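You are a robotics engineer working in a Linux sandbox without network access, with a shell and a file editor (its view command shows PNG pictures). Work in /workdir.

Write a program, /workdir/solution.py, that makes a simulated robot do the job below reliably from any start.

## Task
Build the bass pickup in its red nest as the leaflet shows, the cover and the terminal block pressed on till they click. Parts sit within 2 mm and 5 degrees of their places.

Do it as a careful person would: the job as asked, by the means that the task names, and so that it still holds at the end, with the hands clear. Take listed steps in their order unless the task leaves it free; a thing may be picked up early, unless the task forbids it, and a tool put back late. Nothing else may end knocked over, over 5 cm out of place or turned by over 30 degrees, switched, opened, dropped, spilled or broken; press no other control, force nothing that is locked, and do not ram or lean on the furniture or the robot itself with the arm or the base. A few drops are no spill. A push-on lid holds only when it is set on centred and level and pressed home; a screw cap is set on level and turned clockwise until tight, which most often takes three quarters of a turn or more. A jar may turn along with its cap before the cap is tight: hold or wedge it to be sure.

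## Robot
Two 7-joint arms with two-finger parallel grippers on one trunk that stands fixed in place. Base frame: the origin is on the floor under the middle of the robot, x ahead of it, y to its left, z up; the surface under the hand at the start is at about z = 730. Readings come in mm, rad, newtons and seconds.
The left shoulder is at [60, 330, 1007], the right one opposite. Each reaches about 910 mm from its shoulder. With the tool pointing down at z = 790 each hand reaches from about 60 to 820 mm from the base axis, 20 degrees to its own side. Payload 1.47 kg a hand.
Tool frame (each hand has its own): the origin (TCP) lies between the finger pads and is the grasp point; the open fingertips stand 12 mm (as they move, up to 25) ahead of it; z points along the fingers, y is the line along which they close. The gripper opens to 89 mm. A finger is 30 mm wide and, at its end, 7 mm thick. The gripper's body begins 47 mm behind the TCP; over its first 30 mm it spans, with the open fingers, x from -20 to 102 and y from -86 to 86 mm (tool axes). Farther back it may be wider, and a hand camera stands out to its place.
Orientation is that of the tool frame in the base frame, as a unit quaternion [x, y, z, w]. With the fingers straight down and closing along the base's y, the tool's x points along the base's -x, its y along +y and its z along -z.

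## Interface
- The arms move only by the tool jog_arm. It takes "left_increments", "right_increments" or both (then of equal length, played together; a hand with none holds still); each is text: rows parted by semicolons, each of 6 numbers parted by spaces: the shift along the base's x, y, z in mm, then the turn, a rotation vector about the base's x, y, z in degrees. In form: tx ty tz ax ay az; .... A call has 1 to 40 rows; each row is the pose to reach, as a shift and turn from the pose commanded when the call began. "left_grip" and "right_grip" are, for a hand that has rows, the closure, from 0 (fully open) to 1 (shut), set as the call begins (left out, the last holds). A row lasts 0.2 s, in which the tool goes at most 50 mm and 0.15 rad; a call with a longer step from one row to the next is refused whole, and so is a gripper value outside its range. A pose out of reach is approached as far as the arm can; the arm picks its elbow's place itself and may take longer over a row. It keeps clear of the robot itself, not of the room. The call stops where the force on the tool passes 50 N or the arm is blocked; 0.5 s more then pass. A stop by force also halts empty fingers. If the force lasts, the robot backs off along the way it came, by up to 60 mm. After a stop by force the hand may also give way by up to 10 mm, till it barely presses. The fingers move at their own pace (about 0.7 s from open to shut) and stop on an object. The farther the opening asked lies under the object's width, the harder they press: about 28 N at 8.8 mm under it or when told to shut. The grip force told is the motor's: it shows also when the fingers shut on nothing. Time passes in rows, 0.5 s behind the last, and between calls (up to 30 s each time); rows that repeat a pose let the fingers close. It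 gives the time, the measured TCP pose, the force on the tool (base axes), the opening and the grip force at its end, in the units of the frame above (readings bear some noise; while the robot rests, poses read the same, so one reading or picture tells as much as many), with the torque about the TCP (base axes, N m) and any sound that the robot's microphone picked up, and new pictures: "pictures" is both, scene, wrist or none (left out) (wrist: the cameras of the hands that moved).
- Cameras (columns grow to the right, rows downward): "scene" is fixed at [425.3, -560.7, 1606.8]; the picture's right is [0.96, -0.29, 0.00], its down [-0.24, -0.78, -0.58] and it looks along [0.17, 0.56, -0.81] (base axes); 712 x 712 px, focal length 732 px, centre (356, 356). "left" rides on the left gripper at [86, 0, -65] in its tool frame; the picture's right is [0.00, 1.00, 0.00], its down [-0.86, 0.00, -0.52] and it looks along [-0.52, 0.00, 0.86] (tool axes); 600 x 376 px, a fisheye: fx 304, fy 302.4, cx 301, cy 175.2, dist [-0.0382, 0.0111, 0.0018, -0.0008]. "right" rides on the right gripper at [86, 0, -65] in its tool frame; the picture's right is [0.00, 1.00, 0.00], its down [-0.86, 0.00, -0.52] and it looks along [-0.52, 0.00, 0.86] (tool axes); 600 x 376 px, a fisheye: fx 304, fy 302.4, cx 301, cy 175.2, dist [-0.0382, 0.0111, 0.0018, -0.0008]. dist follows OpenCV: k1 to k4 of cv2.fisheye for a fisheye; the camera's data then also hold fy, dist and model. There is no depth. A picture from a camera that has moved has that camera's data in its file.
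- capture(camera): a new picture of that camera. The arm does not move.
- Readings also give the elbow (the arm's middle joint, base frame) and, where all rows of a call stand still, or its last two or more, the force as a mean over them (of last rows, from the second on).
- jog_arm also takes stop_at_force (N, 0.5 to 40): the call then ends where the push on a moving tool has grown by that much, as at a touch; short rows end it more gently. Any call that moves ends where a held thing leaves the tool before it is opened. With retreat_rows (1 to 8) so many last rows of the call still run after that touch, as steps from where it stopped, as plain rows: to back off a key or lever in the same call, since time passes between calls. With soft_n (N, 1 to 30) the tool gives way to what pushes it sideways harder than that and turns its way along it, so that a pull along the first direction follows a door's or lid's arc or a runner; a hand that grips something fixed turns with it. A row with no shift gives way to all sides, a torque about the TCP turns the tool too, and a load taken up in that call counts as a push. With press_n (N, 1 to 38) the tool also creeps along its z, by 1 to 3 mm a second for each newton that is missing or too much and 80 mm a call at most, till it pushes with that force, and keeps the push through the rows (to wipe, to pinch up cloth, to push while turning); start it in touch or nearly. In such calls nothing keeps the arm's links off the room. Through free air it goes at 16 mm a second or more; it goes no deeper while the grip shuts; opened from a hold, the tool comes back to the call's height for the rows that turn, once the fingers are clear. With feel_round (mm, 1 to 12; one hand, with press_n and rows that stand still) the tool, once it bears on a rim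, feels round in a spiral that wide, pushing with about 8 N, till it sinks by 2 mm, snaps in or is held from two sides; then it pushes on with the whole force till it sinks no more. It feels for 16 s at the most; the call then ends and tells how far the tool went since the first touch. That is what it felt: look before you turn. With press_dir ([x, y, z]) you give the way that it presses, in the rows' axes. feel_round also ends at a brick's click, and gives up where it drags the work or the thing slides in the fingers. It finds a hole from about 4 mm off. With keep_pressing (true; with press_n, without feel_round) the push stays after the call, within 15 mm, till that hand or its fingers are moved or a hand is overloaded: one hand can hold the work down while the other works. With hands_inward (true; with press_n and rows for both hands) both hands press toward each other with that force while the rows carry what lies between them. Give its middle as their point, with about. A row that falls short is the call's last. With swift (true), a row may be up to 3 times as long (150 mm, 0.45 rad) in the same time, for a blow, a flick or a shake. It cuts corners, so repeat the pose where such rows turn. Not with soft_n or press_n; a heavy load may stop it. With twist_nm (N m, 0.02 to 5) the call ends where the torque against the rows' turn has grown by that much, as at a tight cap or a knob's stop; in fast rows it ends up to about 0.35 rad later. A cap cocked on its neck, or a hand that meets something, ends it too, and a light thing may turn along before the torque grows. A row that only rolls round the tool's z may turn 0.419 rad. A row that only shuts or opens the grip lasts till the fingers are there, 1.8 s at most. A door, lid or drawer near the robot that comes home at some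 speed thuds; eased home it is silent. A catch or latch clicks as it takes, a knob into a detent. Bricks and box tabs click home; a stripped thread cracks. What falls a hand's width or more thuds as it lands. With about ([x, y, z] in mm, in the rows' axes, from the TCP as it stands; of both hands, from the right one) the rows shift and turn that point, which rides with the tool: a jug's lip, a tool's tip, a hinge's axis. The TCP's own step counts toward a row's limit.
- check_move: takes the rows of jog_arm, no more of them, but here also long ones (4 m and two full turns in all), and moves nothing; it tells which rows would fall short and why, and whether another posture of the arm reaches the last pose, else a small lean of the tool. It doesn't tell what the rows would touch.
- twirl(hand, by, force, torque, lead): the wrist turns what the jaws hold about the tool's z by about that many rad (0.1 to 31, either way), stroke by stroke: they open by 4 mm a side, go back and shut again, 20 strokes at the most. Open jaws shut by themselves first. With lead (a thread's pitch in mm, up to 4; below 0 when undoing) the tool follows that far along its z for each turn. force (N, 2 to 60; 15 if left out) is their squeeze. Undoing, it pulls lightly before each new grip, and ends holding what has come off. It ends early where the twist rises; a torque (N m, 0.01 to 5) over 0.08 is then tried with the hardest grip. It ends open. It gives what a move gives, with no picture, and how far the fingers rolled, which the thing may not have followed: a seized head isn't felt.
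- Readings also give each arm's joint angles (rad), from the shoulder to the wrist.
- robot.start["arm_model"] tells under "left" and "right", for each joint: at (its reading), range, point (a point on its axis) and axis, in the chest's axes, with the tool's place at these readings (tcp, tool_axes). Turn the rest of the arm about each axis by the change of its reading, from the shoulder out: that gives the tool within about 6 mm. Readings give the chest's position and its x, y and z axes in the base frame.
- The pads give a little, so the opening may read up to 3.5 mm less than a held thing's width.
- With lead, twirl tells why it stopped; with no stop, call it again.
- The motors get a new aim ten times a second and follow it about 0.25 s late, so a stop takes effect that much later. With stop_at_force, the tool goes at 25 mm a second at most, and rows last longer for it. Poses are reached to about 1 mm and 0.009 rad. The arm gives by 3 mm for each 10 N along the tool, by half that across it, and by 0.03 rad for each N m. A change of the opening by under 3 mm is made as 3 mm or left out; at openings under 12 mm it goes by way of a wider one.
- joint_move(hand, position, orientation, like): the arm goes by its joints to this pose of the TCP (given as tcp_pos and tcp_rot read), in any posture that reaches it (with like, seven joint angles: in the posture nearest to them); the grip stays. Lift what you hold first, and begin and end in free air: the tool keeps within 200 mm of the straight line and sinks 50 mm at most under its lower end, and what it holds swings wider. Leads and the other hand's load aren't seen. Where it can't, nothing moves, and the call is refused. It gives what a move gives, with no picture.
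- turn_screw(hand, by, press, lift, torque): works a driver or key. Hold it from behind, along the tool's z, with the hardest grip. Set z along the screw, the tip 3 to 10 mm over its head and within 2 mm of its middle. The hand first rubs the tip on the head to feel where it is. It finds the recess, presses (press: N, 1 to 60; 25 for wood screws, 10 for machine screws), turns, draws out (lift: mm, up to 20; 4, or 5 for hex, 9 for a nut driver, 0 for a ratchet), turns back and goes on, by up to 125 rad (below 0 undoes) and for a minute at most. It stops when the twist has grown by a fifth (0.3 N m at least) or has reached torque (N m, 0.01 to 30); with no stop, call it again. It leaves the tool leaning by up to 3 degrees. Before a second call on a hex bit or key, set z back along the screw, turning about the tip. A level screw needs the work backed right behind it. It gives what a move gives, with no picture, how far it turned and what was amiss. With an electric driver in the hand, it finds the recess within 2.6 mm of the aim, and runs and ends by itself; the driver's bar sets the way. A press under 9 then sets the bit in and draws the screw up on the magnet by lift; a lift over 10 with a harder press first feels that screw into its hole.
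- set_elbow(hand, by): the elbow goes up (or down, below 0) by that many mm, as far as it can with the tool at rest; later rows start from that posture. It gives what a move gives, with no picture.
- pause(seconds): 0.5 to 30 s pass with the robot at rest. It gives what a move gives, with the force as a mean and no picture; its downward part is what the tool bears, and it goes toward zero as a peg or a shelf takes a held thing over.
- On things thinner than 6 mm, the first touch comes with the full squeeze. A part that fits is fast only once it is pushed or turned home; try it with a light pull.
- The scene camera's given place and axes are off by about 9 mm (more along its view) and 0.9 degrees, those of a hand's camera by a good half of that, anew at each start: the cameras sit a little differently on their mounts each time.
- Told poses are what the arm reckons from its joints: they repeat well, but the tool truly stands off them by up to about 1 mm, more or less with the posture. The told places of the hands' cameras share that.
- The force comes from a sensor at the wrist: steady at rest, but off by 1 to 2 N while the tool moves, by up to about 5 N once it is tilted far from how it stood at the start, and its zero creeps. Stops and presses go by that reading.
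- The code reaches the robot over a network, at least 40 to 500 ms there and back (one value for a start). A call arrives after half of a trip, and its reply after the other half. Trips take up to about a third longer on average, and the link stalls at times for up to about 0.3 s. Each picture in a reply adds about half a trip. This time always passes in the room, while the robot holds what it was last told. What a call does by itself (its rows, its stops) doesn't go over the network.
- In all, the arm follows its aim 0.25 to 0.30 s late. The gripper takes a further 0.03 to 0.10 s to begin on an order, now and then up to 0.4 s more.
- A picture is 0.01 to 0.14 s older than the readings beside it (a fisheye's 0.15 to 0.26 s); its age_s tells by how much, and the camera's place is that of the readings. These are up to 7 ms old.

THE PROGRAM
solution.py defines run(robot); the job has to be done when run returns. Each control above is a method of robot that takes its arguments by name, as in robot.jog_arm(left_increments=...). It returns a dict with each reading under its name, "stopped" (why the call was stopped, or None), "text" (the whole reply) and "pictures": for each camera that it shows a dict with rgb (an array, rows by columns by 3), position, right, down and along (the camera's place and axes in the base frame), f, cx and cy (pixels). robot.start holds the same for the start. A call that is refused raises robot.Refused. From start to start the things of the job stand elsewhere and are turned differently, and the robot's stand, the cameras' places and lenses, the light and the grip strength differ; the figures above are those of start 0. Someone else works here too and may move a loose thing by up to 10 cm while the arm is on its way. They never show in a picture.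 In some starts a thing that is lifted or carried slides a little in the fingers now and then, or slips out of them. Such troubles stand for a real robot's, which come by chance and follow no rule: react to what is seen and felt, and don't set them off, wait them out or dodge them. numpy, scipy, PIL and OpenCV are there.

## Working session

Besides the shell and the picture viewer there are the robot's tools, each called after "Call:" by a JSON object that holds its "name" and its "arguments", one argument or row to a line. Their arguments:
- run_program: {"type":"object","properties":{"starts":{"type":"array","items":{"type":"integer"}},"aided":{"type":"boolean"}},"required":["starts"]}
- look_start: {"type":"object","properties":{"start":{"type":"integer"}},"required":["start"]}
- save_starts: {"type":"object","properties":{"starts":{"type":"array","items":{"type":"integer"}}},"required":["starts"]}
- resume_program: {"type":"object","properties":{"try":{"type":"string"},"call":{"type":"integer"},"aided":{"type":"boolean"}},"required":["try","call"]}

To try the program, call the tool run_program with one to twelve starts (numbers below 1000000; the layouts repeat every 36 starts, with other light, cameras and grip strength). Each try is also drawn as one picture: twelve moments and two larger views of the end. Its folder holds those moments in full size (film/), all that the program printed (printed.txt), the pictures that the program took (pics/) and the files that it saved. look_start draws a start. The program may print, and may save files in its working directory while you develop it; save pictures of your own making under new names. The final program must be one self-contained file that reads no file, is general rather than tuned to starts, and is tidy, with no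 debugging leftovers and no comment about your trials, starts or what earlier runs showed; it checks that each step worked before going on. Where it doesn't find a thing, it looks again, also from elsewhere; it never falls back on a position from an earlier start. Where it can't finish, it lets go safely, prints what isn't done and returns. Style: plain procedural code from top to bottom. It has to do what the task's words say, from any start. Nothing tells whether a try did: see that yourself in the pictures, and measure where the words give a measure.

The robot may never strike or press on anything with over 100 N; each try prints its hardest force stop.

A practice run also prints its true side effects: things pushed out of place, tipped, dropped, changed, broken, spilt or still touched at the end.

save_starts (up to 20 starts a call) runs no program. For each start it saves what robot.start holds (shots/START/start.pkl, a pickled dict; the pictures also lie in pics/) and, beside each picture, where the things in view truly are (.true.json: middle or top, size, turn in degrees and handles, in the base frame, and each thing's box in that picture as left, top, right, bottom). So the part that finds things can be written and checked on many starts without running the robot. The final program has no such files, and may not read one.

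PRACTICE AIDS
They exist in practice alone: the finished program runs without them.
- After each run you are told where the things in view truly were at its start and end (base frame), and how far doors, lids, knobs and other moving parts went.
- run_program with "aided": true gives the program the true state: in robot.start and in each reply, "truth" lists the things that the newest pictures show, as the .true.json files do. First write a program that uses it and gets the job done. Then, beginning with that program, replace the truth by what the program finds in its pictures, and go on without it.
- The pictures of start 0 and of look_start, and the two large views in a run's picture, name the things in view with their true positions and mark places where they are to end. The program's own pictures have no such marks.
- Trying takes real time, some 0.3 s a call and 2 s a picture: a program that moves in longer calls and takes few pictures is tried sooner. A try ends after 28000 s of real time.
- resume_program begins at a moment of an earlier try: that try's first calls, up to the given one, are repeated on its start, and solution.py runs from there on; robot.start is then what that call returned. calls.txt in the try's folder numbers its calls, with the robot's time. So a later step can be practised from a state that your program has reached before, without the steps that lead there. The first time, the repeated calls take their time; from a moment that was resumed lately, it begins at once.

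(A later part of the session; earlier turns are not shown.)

```bash
cd /workdir && ls && wc -l src/*.py && cat mk.sh && cat src/a_geometry.py src/b_parts.py
```

```text
base.py
cal10.npy
cs.py
d10.py
dbg.py
dev_fit.py
dev_world.py
dv.py
e1.py
e2.py
e3.py
ex.py
g1.py
g2.py
g3.py
geo.py
lg.py
lib.py
mk.sh
mkstate.py
mont.py
pics
runs
shots
solution.py
src
src_old1
start0
state.py
summ.py
t1.py
t10.py
t11.py
t12.py
t13.py
t2.py
t3.py
t4.py
t5.py
t6.py
t7.py
t8.py
t9.py
t_plan.py
tr.py
v
vd.py
  209 src/a_geometry.py
   97 src/b_parts.py
  256 src/c_motion.py
  525 src/d_vision.py
  157 src/e_planning.py
  313 src/f_work.py
 1557 total
#!/bin/bash
# mk.sh [extra files]: build solution.py
cd /workdir; cat src/*.py "$@" > solution.py; python3 -m pyflakes solution.py 2>/dev/null | head; python3 -c "compile(open('solution.py').read(),'s','exec')"; wc -l solution.py
from itertools import product

import cv2
import numpy as np
from scipy import ndimage
from scipy.spatial.transform import Rotation

X, Y, Z = np.eye(3)


# ---------------------------------------------------------------- frames (4 x 4, mm)

def frame(place=(0, 0, 0), axes=None):
    pose = np.eye(4)
    pose[:3, 3] = place
    if axes is not None:
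        pose[:3, :3] = axes
    return pose


def turn(axis, degrees):
    return frame(axes=cv2.Rodrigues(np.asarray(axis, float) * np.radians(degrees))[0])


def shift(x=0.0, y=0.0, z=0.0):
    return frame((x, y, z))


def inverse(pose):
    return frame(-pose[:3, :3].T @ pose[:3, 3], pose[:3, :3].T)


def carry(pose, points):
    return np.asarray(points, float) @ pose[:3, :3].T + pose[:3, 3]


def nudge(six):
    """The frame of a shift (mm) and a rotation vector (degrees)."""
    return frame(six[:3], cv2.Rodrigues(np.radians(np.asarray(six[3:6], float)))[0])


def turn_between(start, goal):
    """Rotation vector (degrees, base axes) that takes one frame's axes to another's."""
    return np.degrees(Rotation.from_matrix(goal[:3, :3] @ start[:3, :3].T).as_rotvec())


def unit(vectors):
    vectors = np.asarray(vectors, float)
    return vectors / (np.linalg.norm(vectors, axis=-1, keepdims=True) + 1e-12)


def heading(direction):
    return np.degrees(np.arctan2(direction[1], direction[0]))


def lean(direction):
    """Degrees between a direction and straight up."""
    return np.degrees(np.arccos(np.clip(unit(direction)[2], -1, 1)))


# ---------------------------------------------------------------- lenses

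def to_pixels(lens, points):
    """Pixels of points given in the camera's own frame."""
    x, y, z = points[..., 0], points[..., 1], points[..., 2]
    if lens["dist"] is None:
        scale = 1 / np.maximum(z, 1e-6)
    else:
        radius = np.hypot(x, y) + 1e-9
        angle = np.arctan2(radius, z)
        square, (k1, k2, k3, k4) = np.minimum(angle, 1.5) ** 2, lens["dist"]
        scale = angle * (1 + square * (k1 + square * (k2 + square * (k3 + square * k4)))) / radius
    return np.stack([lens["cx"] + lens["fx"] * scale * x, lens["cy"] + lens["fy"] * scale * y], -1)


def to_rays(lens, pixels):
    """Unit rays of pixels, in the camera's own frame."""
    pixels = np.asarray(pixels, float)
    x = (pixels[..., 0] - lens["cx"]) / lens["fx"]
    y = (pixels[..., 1] - lens["cy"]) / lens["fy"]
    if lens["dist"] is None:
        return unit(np.stack([x, y, np.ones_like(x)], -1))
    bent = np.hypot(x, y) + 1e-9
    angle = bent
    for _ in range(6):
        angle = bent / np.polyval([*lens["dist"][::-1], 1], angle ** 2)
    return np.stack([np.sin(angle) * x / bent, np.sin(angle) * y / bent, np.cos(angle)], -1)


def sample(image, pixels):
    """Values of an image at an array of pixels of any shape."""
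    flat = np.clip(pixels, -5, 5000).reshape(-1, 2).astype(np.float32)
    count = len(flat)
    flat = np.concatenate([flat, np.zeros((-count % 1024 or 1024, 2), np.float32)]).reshape(-1, 1024, 2)
    values = cv2.remap(image, flat, None, cv2.INTER_LINEAR, borderMode=cv2.BORDER_REPLICATE)
    return values.reshape(-1, *image.shape[2:])[:count].reshape(*pixels.shape[:-1], *image.shape[2:])


# ---------------------------------------------------------------- edge models
# An edge model is an array with one row for each sample: its place, the edge's
# direction, the normals of the two faces that meet there, and, for the flank
# of a rod, the rod's signed radius.

def edge(start, end, face_a, face_b, step=2.0, radius=0.0):
    start, end = np.asarray(start, float), np.asarray(end, float)
    count = max(2, int(np.linalg.norm(end - start) / step + 0.37))
    places = start + (end - start) * ((np.arange(count) + 0.5) / count)[:, None]
    rest = np.r_[unit(end - start), face_a, face_b, radius]
    return np.hstack([places, np.tile(rest, (count, 1))])


def arc(x, y, z, radius, face=Z, outward=1, span=(0, 360), count=20):
    angles = np.radians(span[0] + (span[1] - span[0]) * (np.arange(count) + 0.5) / count)
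    spokes = np.stack([np.cos(angles), np.sin(angles), np.zeros(count)], 1)
    return np.hstack([spokes * radius + (x, y, z), np.cross(Z, spokes), np.tile(face, (count, 1)),
                      spokes * outward, np.zeros((count, 1))])


def rim(x, y, z, length, width, corner=0.0, face=Z, outward=1, step=2.0):
    """The outline of a level rectangle with rounded corners."""
    a, b = length / 2, width / 2
    clip = max(corner, 0.6)
    pieces = []
    for s in (1, -1):
        pieces.append(edge((x - a + clip, y + s * b, z), (x + a - clip, y + s * b, z), face, Y * s * outward, step))
        pieces.append(edge((x + s * a, y - b + clip, z), (x + s * a, y + b - clip, z), face, X * s * outward,
                           min(step, width / 6)))
    if corner > 2.5:
        for k, (sx, sy) in enumerate(((1, 1), (-1, 1), (-1, -1), (1, -1))):
            pieces.append(arc(x + sx * (a - corner), y + sy * (b - corner), z, corner, face, outward,
                              (90 * k, 90 * k + 90), 8 if corner > 7 else 3))
    return np.vstack(pieces)


def rod(x, y, low, high, radius, step=1.5):
    return np.vstack([edge((x, y, low), (x, y, high), Z, -Z, step, s * radius) for s in (1, -1)])


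def cuboid(x, y, low, high, length, width, step=2.0):
    posts = [edge((x + sx * length / 2, y + sy * width / 2, low + 0.5),
                  (x + sx * length / 2, y + sy * width / 2, high - 0.5), X * sx, Y * sy, step)
             for sx in (1, -1) for sy in (1, -1)]
    return np.vstack([rim(x, y, high, length, width, step=step),
                      rim(x, y, low, length, width, face=-Z, step=step), *posts])


def cube_faces():
    """The outlines of the six faces of a cube that spans -1 to 1, as rows of points."""
    run, ones = np.linspace(-1, 1, 8), np.ones(8)
    square = np.stack([np.r_[run, ones, -run, -ones], np.r_[-ones, run, ones, -run], np.ones(32)], 1)
    return np.array([np.roll(square * side, axis, 1) for side in (1, -1) for axis in range(3)])


CUBE_FACES = cube_faces()


def box(x, y, low, high, length, width):
    """A solid block, as its frame and half sizes."""
    return shift(x, y, (low + high) / 2), np.array([length, width, high - low]) / 2


def moved(pose, boxes, grow=0.0):
    return [(pose @ centre, half + grow) for centre, half in boxes]


def hidden(eye, points, boxes):
    """Which points have one of the boxes between them and the eye."""
    result = np.zeros(len(points), bool)
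    for centre, half in boxes:
        back = inverse(centre)
        origin = carry(back, eye)
        way = carry(back, points) - origin
        way[np.abs(way) < 1e-9] = 1e-9
        near, far = (-half - origin) / way, (half - origin) / way
        enter, leave = np.minimum(near, far).max(1), np.maximum(near, far).min(1)
        result |= (enter < leave) & (enter < 1) & (leave > 0)
    return result


def gap_to(points, boxes):
    """Distance of each point from the nearest box, negative inside it."""
    result = np.full(len(points), 1e3)
    for centre, half in boxes:
        over = np.abs(carry(inverse(centre), points)) - half
        result = np.minimum(result, np.linalg.norm(np.maximum(over, 0), axis=1) + np.minimum(over.max(1), 0))
    return result


def lift_needed(tools, boxes, around):
    """For each tool frame, how far it must rise before its boxes clear the boxes around (below 0: room to spare)."""
    placed = tools[:, None] @ np.array([centre for centre, _ in boxes])
    halves = np.array([half for _, half in boxes])
    stands, sizes = np.array([centre for centre, _ in around]), np.array([half for _, half in around])
    extents = (np.abs(placed[..., :3, :3]) @ halves[..., None])[..., 0]
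    spans = (np.abs(stands[:, :3, :3]) @ sizes[..., None])[..., 0]
    apart = placed[:, :, None, :3, 3] - stands[:, :3, 3]
    apart[..., :2] = np.abs(apart[..., :2])
    n, b, m = np.nonzero((apart < extents[:, :, None] + spans + (0, 0, 20)).all(-1))
    own, other = placed[n, b, :3, :3], stands[m, :3, :3]
    a, c = own.transpose(0, 2, 1), other.transpose(0, 2, 1)
    axes = np.concatenate([a, c, np.cross(a[:, :, None], c[:, None]).reshape(-1, 9, 3)], 1)
    touch = np.abs(axes @ own) @ halves[b, :, None] + np.abs(axes @ other) @ sizes[m, :, None] + 1e-4
    offset = axes @ (placed[n, b, :3, 3] - stands[m, :3, 3])[..., None]
    rate = np.where(np.abs(axes[..., 2:]) < 1e-9, 1e-9, axes[..., 2:])
    first, second = ((-touch - offset) / rate)[..., 0], ((touch - offset) / rate)[..., 0]
    low, high = np.minimum(first, second).max(1), np.maximum(first, second).min(1)
    result = np.full(len(tools), -20.0)
    np.maximum.at(result, n[low < high], high[low < high])
    return result


# ---------------------------------------------------------------- the parts
# A part's frame lies in the middle of its body, with z up as the part sits in the
# pickup. The jaws take it across y. The nest's frame lies on its top, amid its guides,
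# with x toward the header's end.

SIZE = {"baseplate": (126.4, 54, 5), "spacer": (62, 6, 6), "magnet": (62, 12, 6),
        "cream": (95, 22, 13), "black": (95, 22, 13), "pole": (9, 9, 22),
        "cover": (101.5, 52.2, 19.4), "block": (12, 22, 15)}
MIDDLE, ROW, PITCH, PIN, SIDE_POCKET, HEADER = -10.0, 11.7, 19.05, 42.7, 20.2, 54.5
HOLES = [(k - 1.5) * PITCH for k in range(4)]
NEST_HEIGHT, MAT_HEIGHT, REST_HEIGHT, GUIDE_HEIGHT = 22.0, 10.0, 8.0, 2.0

# The leaflet's steps: each part's name and its seat (the baseplate's on the nest, the others' on the baseplate).
SEATS = {"baseplate": shift(0, 0, 2.5),
         "spacer 1": shift(MIDDLE, SIDE_POCKET, 3.2), "spacer 2": shift(MIDDLE, -SIDE_POCKET, 3.2),
         "magnet": shift(MIDDLE, 0, 3.2),
         "cream bobbin": shift(MIDDLE, ROW, 13), "black bobbin": shift(MIDDLE, -ROW, 13),
         **{f"pole {k + 1}": shift(MIDDLE + HOLES[k % 4], ROW if k < 4 else -ROW, 13.5) for k in range(8)},
         "cover": shift(MIDDLE, 0, 12.2), "block": shift(HEADER, 0, 10)}

# How far above its seat a part first meets what guides it, and from how high it may slide home alone.
ENTRY = {"baseplate": 2.5, "spacer": 2.5, "magnet": 2.5, "cream": 11.5, "black": 11.5,
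         "pole": 16.5, "cover": 16.5, "block": 7.0}
SLIDE = {"baseplate": 0.5, "spacer": 0.6, "magnet": 0.6, "cream": 6.5, "black": 6.5,
         "pole": 10.0, "cover": 0.0, "block": 0.0}


def kind_of(name):
    return name.split()[0]


def edges_of_nest():
    guides = [rim(s * 67, 0, 1.8, 6, 40) for s in (1, -1)]
    guides += [rim(s * 55.7, t * 30.8, 1.8, 13.5, 6) for s in (1, -1) for t in (1, -1)]
    return np.vstack([rim(-2, 0, -1.9, 176, 90, 6, step=3), *guides])


def edges_of_baseplate():
    length, width, _ = SIZE["baseplate"]
    pieces = [rim(0, 0, 2.5, length, width, 3), rim(0, 0, -2.5, length, width, 3, face=-Z),
              cuboid(HEADER, 0, 2.5, 9.5, 5, 15, 1.2), rim(MIDDLE, 0, 2.5, 63.2, 13.1, outward=-1, step=3)]
    for s in (1, -1):
        pieces.append(rim(MIDDLE, s * SIDE_POCKET, 2.5, 63.2, 7, outward=-1, step=3))
        pieces += [rod(MIDDLE + t * PIN, s * ROW, 3.5, 14.5, 1.5) for t in (1, -1)]
    return np.vstack(pieces)


def edges_of_bobbin():
    return np.vstack([rim(0, 0, 6.5, 95, 22, 9), rim(0, 0, -6.5, 95, 22, 9, face=-Z),
                      *[arc(x, 0, 6.5, 5, outward=-1) for x in HOLES],
                      *[arc(s * PIN, 0, 6.5, 2, outward=-1, count=8) for s in (1, -1)]])


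def edges_of_cover():
    length, width, height = SIZE["cover"]
    return np.vstack([rim(0, 0, height / 2, length, width, 3), rim(0, 0, -height / 2, length, width, 3, face=-Z),
                      *[arc(x, s * ROW, height / 2, 5.5, outward=-1, count=16) for x in HOLES for s in (1, -1)]])


def edges_of_pole():
    return np.vstack([arc(0, 0, 11, 4, count=24), arc(0, 0, -11, 4, face=-Z, count=24), rod(0, 0, -9.5, 9.5, 4.5)])


EDGES = {"nest": edges_of_nest(), "baseplate": edges_of_baseplate(),
         "spacer": cuboid(0, 0, -3, 3, 62, 6), "magnet": cuboid(0, 0, -3, 3, 62, 12),
         "cream": edges_of_bobbin(), "black": edges_of_bobbin(), "pole": edges_of_pole(),
         "cover": edges_of_cover(), "block": cuboid(0, 0, -7.5, 7.5, 12, 22, 1.2)}

OUTLINES = {kind: np.vstack([rim(0, 0, s * height / 2, length, width, corner, face=s * Z) for s in (1, -1)])
            for kind, corner in (("baseplate", 3), ("cream", 9), ("black", 9), ("cover", 3))
            for length, width, height in [SIZE[kind]]}
OUTLINES.update({kind: EDGES[kind] for kind in ("spacer", "magnet", "pole", "block")})
OUTLINES["disc"] = arc(0, 0, 11, 4.2, count=32)
OUTLINES["disc"][:, 9:12] -= 1.5 * Z

SOLIDS = {kind: [(frame(), np.array(size) / 2)] for kind, size in SIZE.items()}
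SOLIDS["baseplate"] += [box(HEADER, 0, 2.5, 9.5, 5, 15)]
SOLIDS["baseplate"] += [box(MIDDLE + t * PIN, s * ROW, 2.5, 17.5, 3, 3) for s in (1, -1) for t in (1, -1)]
SOLIDS["nest"] = [box(-2, 0, -NEST_HEIGHT, 0, 176, 90), *[box(s * 67, 0, 0, GUIDE_HEIGHT, 6, 40) for s in (1, -1)],
                  *[box(s * 55.7, t * 30.8, 0, GUIDE_HEIGHT, 13.5, 6) for s in (1, -1) for t in (1, -1)]]


def spins_of(kind):
    """The turns about its own z that leave a part looking the same."""
    step = {"baseplate": 360, "pole": 15}.get(kind, 180)
    return np.array([turn(Z, angle) for angle in range(0, 360, step)])


def roll_of(pose):
    """How many degrees a part is rolled about its y, away from upright, to the nearest quarter turn."""
    return int(90 * round(np.degrees(np.arctan2(-pose[2, 0], pose[2, 2])) / 90)) % 360


def half_height(kind, pose):
    return np.abs(pose[2, :3]) @ SIZE[kind] / 2
```

```bash
cd /workdir && cat src/c_motion.py && cat dbg.py
```

```text
# ---------------------------------------------------------------- what is known

HANDS = ("right", "left")
SIDE = {"left": 1, "right": -1}
DOWN = turn(Y, 180)
MOUNT = frame((86.2, 0, -65), np.array([[0, 1, 0], [-0.8563, 0, -0.5165], [-0.5165, 0, 0.8563]]).T)
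ELBOW_OUT = [-1.0, 1.5, 2.0, 1.96, -1.3, 1.95, -2.1]
FULL_OPEN = 89.0

session = {}    # the robot, and the hand that is at work
arms = {}       # for each hand: its last readings and its camera's calibration
bench = {}      # the nest, the mat and the fixed things around them
loose = {}      # for each kind, the poses of the parts that lie about
fitted = {}     # for each part that is in, its pose on the baseplate (the baseplate's on the nest)


def pose_in_nest(name):
    on_nest = bench["nest"] @ fitted["baseplate"]
    return on_nest if name == "baseplate" else on_nest @ fitted[name]


def assembly(without=()):
    boxes = moved(bench["nest"], SOLIDS["nest"])
    for name in fitted:
        if name not in without:
            boxes += moved(pose_in_nest(name), SOLIDS[kind_of(name)], (0.7, 0.7, 0) if kind_of(name) == "pole" else 0)
    return boxes


def obstacles(but=None):
    """Boxes for all that a hand could hit, except the loose part at that pose."""
    if "racks" not in bench:
        return [box(650, 0, 600, 800, 900, 1400)]
    boxes = bench["floors"] + bench["leaflet"] + bench["racks"] + assembly()
    for kind, poses in loose.items():
        boxes += [solid for pose in poses if pose is not but for solid in moved(pose, SOLIDS[kind], (2.5, 2.5, 1.0))]
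    return boxes


# ---------------------------------------------------------------- the arms

def fingertip(width):
    """How far the fingertips stand ahead of the TCP at an opening."""
    return np.sqrt(55 ** 2 - (width / 2 - 9) ** 2) - 29.6


def hand_boxes(narrow, wide):
    """Boxes, in the tool's frame, for all that the hand fills between two openings."""
    tip = fingertip(np.clip(18, narrow, wide))
    boxes = [box(0, 0, -47, tip - 40, 40, wide + 72), box(0, 0, -77, -47, 42, 172), box(82, 0, -110, -47, 44, 50),
             box(0, 0, -140, -77, 90, 130), box(0, 0, -200, -140, 160, 160), box(0, 0, -320, -200, 220, 220)]
    inner = narrow / 2 + 0.3
    for outer, back, front in ((wide / 2 + 7.6, tip - 16.5, tip), (wide / 2 + 12.6, tip - 40, tip - 16)):
        boxes += [box(0, s * (inner + outer) / 2, back, front, 30, outer - inner) for s in (1, -1)]
    return boxes


def to_shoulder(hand, tools):
    """From the wrist to the shoulder, for one tool frame or a stack of them."""
    return np.array([60, 330 * SIDE[hand], 1007]) - (tools[..., :3, 3] - 246.8 * tools[..., :3, 2])


def wrist_angle(hand, tools):
    """The angle (degrees) that the last joint would take, with the elbow held out to the side."""
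    way = to_shoulder(hand, tools)
    bend = np.sqrt(np.maximum(361 ** 2 - np.sum(way ** 2, -1, keepdims=True) / 4, 0))
    elbow = 0.55 * way + 0.8 * bend * SIDE[hand] * unit(np.cross(way, Z))
    seen = np.arctan2(np.sum(elbow * tools[..., :3, 1], -1), np.sum(elbow * tools[..., :3, 0], -1))
    return (SIDE[hand] * np.degrees(seen) + 10.6) % 360 - 180


def strain(hand, tools):
    """How awkward tool frames are for an arm: zero at ease, infinite out of reach."""
    way = to_shoulder(hand, tools)
    span = np.linalg.norm(way, axis=-1)
    along = np.sum(way * tools[..., :3, 2], -1)
    stretch = np.hypot(along, np.sqrt(span ** 2 - along ** 2) - 76)
    wrist = np.abs(wrist_angle(hand, tools))
    cost = (np.maximum(stretch - 615, 0) / 20) ** 2 + (np.maximum(wrist - 130, 0) / 15) ** 2
    cost = cost + (np.maximum(along / span - 0.3, 0) / 0.2) ** 2 + (np.maximum(380 - span, 0) / 40) ** 2
    beyond = (stretch > 641) | (wrist > 158) | (along > 0.65 * span) | (span < 300) | (tools[..., 2, 2] > -0.53)
    return np.where(beyond, np.inf, cost)


def note(reply):
    """Take over a reply's readings, and return a view for each hand camera's picture in it."""
    views = {}
    session["clicks"] += any(word in str(reply.get("heard")) for word in ("click", "snap"))
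    for hand, arm in arms.items():
        told = frame(reply[hand + "_tcp_pos"], Rotation.from_quat(reply[hand + "_tcp_rot"]).as_matrix())
        picture = reply["pictures"].get(hand)
        if picture:
            axes = Rotation.from_matrix(np.array([picture["right"], picture["down"], picture["along"]]).T)
            finer = frame(picture["position"], axes.as_matrix()) @ inverse(MOUNT)
            arm["biases"].append(finer[:3, 3] - told[:3, 3])
            told = finer
        else:
            told[:3, 3] += np.mean(arm["biases"][-6:], 0) if arm["biases"] else 0
        arm.update(told=told, width=reply[hand + "_width"], force=np.array(reply[hand + "_force"]),
                   wrist=np.degrees(reply[hand + "_joint angles"][6]))
        if picture:
            views[hand] = {"hand": hand, "told": told, "width": arm["width"], "rgb": picture["rgb"],
                           "light": (picture["rgb"].astype(np.float32) / 255) ** 2.2,
                           "fx": picture["f"], "fy": picture["fy"], "cx": picture["cx"], "cy": picture["cy"],
                           "dist": list(picture["dist"])}
    return views


def tool(hand):
    return frame(arms[hand]["offset"]) @ arms[hand]["told"]


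def aim(hand):
    """The pose that a hand was last told to take. The tool stands within a millimetre of it."""
    return frame(arms[hand]["offset"]) @ arms[hand]["aim"]


def settle(hand, sent=None):
    """Keep track of a hand's aim: the pose that it was sent to, drawn toward the readings."""
    arm = arms[hand]
    arm["aim"] = arm["told"]
    if sent is not None:
        way, swing = (sent - tool(hand))[:3, 3], turn_between(tool(hand), sent)
        if np.linalg.norm(way) < 2 and np.linalg.norm(swing) < 1.5:
            arm["aim"] = frame(arm["told"][:3, 3] + 0.75 * way, (turn(swing, 0.75) @ arm["told"])[:3, :3])


def raised(pose, height):
    return shift(z=height) @ pose


def between(start, goal, step=45.0):
    """Frames on the straight, shortest way to a goal, each within one row of the last."""
    way, swing = goal[:3, 3] - start[:3, 3], turn_between(start, goal)
    count = max(1, int(np.ceil(max(np.linalg.norm(way) / step, np.linalg.norm(swing) / 8))))
    return [frame(start[:3, 3] + way * k / count, (turn(swing, k / count) @ start)[:3, :3])
            for k in range(1, count + 1)]


def rows_text(start, frames):
    rows = [np.r_[pose[:3, 3] - start[:3, 3], turn_between(start, pose)] for pose in frames]
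    return "; ".join(" ".join(f"{value:.3f}" for value in row) for row in rows)


def jog(hand, frames, opening=None, look=False, **options):
    """Move a hand through frames. Returns the reply, with the view under "view" if one was asked for."""
    frames = list(frames) + [frames[-1]] * (2 if look else 0)
    if opening is not None:
        options[hand + "_grip"] = float(np.clip(1 - opening / FULL_OPEN, 0, 1))
    while True:
        rows, frames = frames[:40], frames[40:]
        options[hand + "_increments"] = rows_text(aim(hand), rows)
        reply = session["robot"].jog_arm(pictures="wrist" if look and not frames else "none", **options)
        reply["view"] = note(reply).get(hand)
        settle(hand, None if reply["stopped"] or "press_n" in options else rows[-1])
        if not frames or reply["stopped"]:
            return reply
        frames = between(aim(hand), frames[0], 48)[:-1] + frames


def route(hand, start, goal, wrist):
    """Frames from start to goal, with the hand turning the way round that its wrist allows."""
    swing = np.cross(start[:3, 2], goal[:3, 2])
    swing = unit(swing) * np.degrees(np.arctan2(np.linalg.norm(swing), start[:3, 2] @ goal[:3, 2]))
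    twist = heading((turn(swing, 1) @ start)[:3, :3].T @ goal[:3, 0])
    twist += 360 * round((SIDE[hand] * (wrist - wrist_angle(hand, goal)) - twist) / 360)
    way = goal[:3, 3] - start[:3, 3]
    count = int(max(np.linalg.norm(way) / 40, (abs(twist) + np.linalg.norm(swing)) / 7.9)) + 1
    return np.array([frame(start[:3, 3] + way * part, (turn(swing, part) @ start @ turn(Z, twist * part))[:3, :3])
                     for part in np.arange(count + 1) / count])


def safe_route(hand, goal, boxes):
    """A route that rises over all in its way, and swerves toward the robot round what is too tall."""
    start = aim(hand)
    straight = route(hand, start, goal, arms[hand]["wrist"])
    boxes, around = moved(frame(), boxes, 5.0), obstacles()
    choices = []
    for swerve in (0, 40, 80, 130):
        path = straight.copy()
        path[:, 0, 3] -= swerve * np.sin(np.linspace(0, np.pi, len(path))) ** 0.5
        needed = path[:, 2, 3] + lift_needed(path, boxes, around) + 6
        needed = ndimage.maximum_filter1d(np.maximum(needed, path[:, 2, 3]), 3, mode="nearest")
        path[:, 2, 3] = np.minimum(np.maximum.accumulate(needed), np.maximum.accumulate(needed[::-1])[::-1])
        excess = path[:, 2, 3].max() - straight[:, 2, 3].max()
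        choices.append((max(excess - 60, 0) + 0.1 * swerve + 20 * np.isinf(strain(hand, path)).sum(), path))
        if choices[-1][0] <= 0.1 * swerve:
            break
    path = min(choices, key=lambda choice: choice[0])[1]
    frames = between(start, path[0], 15) + [path[0]] if path[0][2, 3] > start[2, 3] + 0.5 else []
    for here, there in zip(path[:-1], path[1:]):
        frames += between(here, there)
    return frames + (between(path[-1], goal, 20) if path[-1][2, 3] > goal[2, 3] + 0.01 else [])


def travel(hand, goal, opening=None, load=(), look=False):
    """Bring a hand to a goal through free air, after the other hand has made room."""
    other = session.get("hand")
    session["hand"] = hand
    if other not in (None, hand):
        park(other)
    width = arms[hand]["width"]
    boxes = hand_boxes(*sorted((width, width if opening is None else opening))) + list(load)
    return jog(hand, safe_route(hand, goal, boxes), opening, look)


def park(hand):
    """Take an empty hand out to its own side, turning it only as far as needed."""
    goals = np.array([shift(400, 470 * SIDE[hand], 950) @ turn(Z, yaw) @ DOWN for yaw in range(0, 360, 15)])
    angles = wrist_angle(hand, goals)
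    goal = goals[np.argmin(np.abs(angles - np.clip(arms[hand]["wrist"], -110, 110)))]
    width = arms[hand]["width"]
    jog(hand, safe_route(hand, goal, hand_boxes(width, width)))


def viewpoint(hands, point, distance, sights=(Z,), yaw=None):
    """The hand and the tool frame that best see a point from one of these directions, and from about that yaw."""
    choices = []
    for hand in hands:
        across = unit(np.cross(Z, to_shoulder(hand, frame(point))))
        for tilt, angle, aside in product((0, 10, 20, 30, 40), range(0, 360, 15), (0, -22, 22)):
            pose = turn(across, tilt) @ turn(Z, angle) @ DOWN
            aim = pose @ MOUNT @ turn(X, 4) @ turn(Y, aside) @ shift(z=distance)
            pose[:3, 3] = point - aim[:3, 3]
            off = np.degrees(np.arccos(np.clip(np.max(unit(sights) @ -aim[:3, 2]), -1, 1)))
            away = (np.linalg.norm(turn_between(tool(hand), pose)) / 150 if yaw is None
                    else abs((angle - yaw + 180) % 360 - 180) / 20)
            choices.append((strain(hand, pose) + tilt / 10 + abs(aside) / 12 + (off / 22) ** 2 + away
                            + (0 if hand == session.get("hand") else 1), hand, pose))
    clear = lift_needed(np.array([pose for _, _, pose in choices]), hand_boxes(12, FULL_OPEN), obstacles()) < -12
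    cost, hand, pose = min(((cost if ok else np.inf, hand, pose) for (cost, hand, pose), ok in zip(choices, clear)),
                           key=lambda choice: choice[0])
    return (hand, pose) if np.isfinite(cost) else (None, None)


def get_ready(robot):
    """Take the first readings and swing both elbows out, which lets each hand cross the middle."""
    for known in (session, arms, bench, loose, fitted):
        known.clear()
    session.update(robot=robot, failed=[], clicks=0)
    for hand in HANDS:
        arms[hand] = {"biases": [], "offset": np.zeros(3), "mount": MOUNT}
    note(robot.start)
    for hand in ("left", "right"):
        note(robot.joint_move(hand=hand, position=[450, 380 * SIDE[hand], 980], orientation=[0, 1, 0, 0],
                              like=ELBOW_OUT))
        settle(hand)


def survey_pose(hand, x, y, z):
    """The tool frame that has a hand's camera look down on the bench from that place."""
    pose = turn(Z, 90 * SIDE[hand]) @ turn(Y, 15) @ DOWN
    pose[:3, 3] = np.array([x, y, z]) - (pose @ MOUNT)[:3, 3]
    return pose


# ---- development logging
import pickle, copy, time as _time, traceback
np.set_printoptions(precision=2, suppress=True, linewidth=220)
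LOG = []; ST = {'t': 0, 'n': 0, 'truth': None, 'call': 0, 'out': None, 'flags': []}
def _six(P): return np.r_[P[:3, 3], turn_between(frame(), P)]
def _p(*a):
    if ST['out'] is None: ST['out'] = open('log.txt', 'w')
    print('%6.1f c%d' % (ST['t'], ST['call']), *a, flush=True, file=ST['out'])
_note = note
def note(reply):
    V = _note(reply); ST['t'] = reply.get('time_s', 0)
    if reply is not session['robot'].start: ST['call'] += 1
    if reply.get('truth'): ST['truth'] = reply['truth']
    extra = {k[-28:]: reply[k] for k in reply if any(w in k for w in ('sound', 'heard', 'reach', 'micro', 'first touch'))}
    stop = str(reply.get('stopped') or '').split(': ', 1)[-1].split(';')[0].replace('the force on the tool changed by as much as was asked', '')
    if stop or extra:
        h = session.get('hand'); _p('   !', stop[:110], str(extra)[:200] if extra else '', 'F', arms[h]['force'] if h else '', 'w', arms[h]['width'] if h else '')
    for v in V.values(): v['id'] = ST['call']; v['truth'] = reply.get('truth'); v['time'] = ST['t']
    ST['reply'] = reply
    return V
def _slim(a):
    if isinstance(a, dict) and 'rgb' in a: return {k: a[k] for k in a if k not in ('rgb', 'light', 'colours')}
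    if isinstance(a, (list, tuple)) and a and isinstance(a[0], dict): return [_slim(x) for x in a]
    return a
def _wrap(fn, show=None, keep=False):
    if fn not in globals(): return
    f = globals()[fn]
    def g(*a, **k):
        if keep: state = copy.deepcopy((arms, {k: v for k, v in bench.items() if k != 'bare'}, loose, fitted, [_slim(x) for x in a]))
        r = f(*a, **k)
        if keep: LOG.append({'fn': fn, 'state': state, 'result': r, 't': ST['t'], 'call': ST['call'], 'hand': session.get('hand')})
        if fn == 'map_parts': LOG[-1]['bare'] = bench['bare'].astype(np.uint8); LOG[-1]['loose'] = copy.deepcopy(loose); LOG[-1]['racks'] = copy.deepcopy(bench['racks'])
        if show:
            s = show(r, *a, **k)
            if s: _p(fn, s)
        return r
    globals()[fn] = g
def _tilt(P): return np.degrees(np.arcsin(P[2, 0]))
_wrap('calibrate', lambda r, h, *a: '%s %s %.2f %s' % (h, _six(r[0]), r[1], _six(inverse(MOUNT) @ arms[h]['mount'])))
_wrap('map_parts', lambda r, *a: ' '.join('%s:%s' % (k, ','.join(str(p[:3, 3].round().astype(int)) + ('L' if roll_of(p) else '') for p in v)) for k, v in loose.items()), True)
_wrap('examine', lambda r, v, k, g: '%s #%d ' % (k, v['id']) + ('NONE' if r is None else '%s d%s lean %.0f' % (r[:3, 3], (r - g)[:3, 3], lean(r[:3, 2]))), True)
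_wrap('plan', lambda r, n, p: '' if r else '%s NONE at %s' % (n, _six(p)), True)
_wrap('take', lambda r, k, p, m: '%s %s tilt %.0f cost %.1f drop %.1f open %.0f seat %s w %.1f %s' % (k, m['hand'], _tilt(m['take']), m['cost'], m['drop'], m['opening'], m['seat'], arms[m['hand']]['width'], 'FAILED' if r is None else ''), True)
def _sh(r, v, k, held, *a):
    ST['part'] = view_tool(v) @ r[0]
    return '%s #%d %s %.2f' % (k, v['id'], _six(inverse(held) @ r[0]), r[1])
_wrap('sight_held', _sh, True)
def _ss(r, v, n, hid):
    s = '   d%s' % _six(inverse(seat_of(n)) @ r)
    if ST.get('part') is not None:
        q = max(r @ spins_of(kind_of(n)), key=lambda p: np.sum(p[:3, :3] * ST['part'][:3, :3])); s += ' err %s' % _six(inverse(q) @ ST['part']); ST['part'] = None
    return s
_wrap('sight_seat', _ss, True)
_wrap('sight_fitted', lambda r, v, n: '%s #%d %s %.2f' % (n, v['id'], _six(r[0]), r[1]), True)
_wrap('lower', lambda r, h, g, *a: '%s left %s F %s' % ('touch' if r['stopped'] else 'free', (tool(h) - g)[:3, 3], arms[h]['force']))
_wrap('feel_in', lambda r, n, m, g: '%s %s %s drop %.1f' % (n, r, (tool(m['hand']) - g)[:3, 3], m['drop']))
_wrap('press_home', lambda r, n: '%s %s' % (n, r))
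_wrap('insert', lambda r, n, *a: '' if r == 'in' else '%s %s' % (n, r))
_wrap('set_down', lambda r, k, *a: '%s %s' % (k, r))
_wrap('install', lambda r, n: '%s %s ==========' % (n, r))
_wrap('search_near', lambda r, k, *a: '%s %s' % (k, r))
_run = run
def run(robot):
    t0 = _time.process_time()
    try: _run(robot)
    except Exception:
        _p(traceback.format_exc()); print(traceback.format_exc()[-300:])
    _p('cpu %.0f' % (_time.process_time() - t0))
    try:
        r = robot.capture(camera='scene'); LOG.append({'fn': 'end', 'truth': r.get('truth'), 'nest': bench.get('nest')})
    except Exception as e: _p('capture', e)
    pickle.dump(LOG, open('log.pkl', 'wb'))
```

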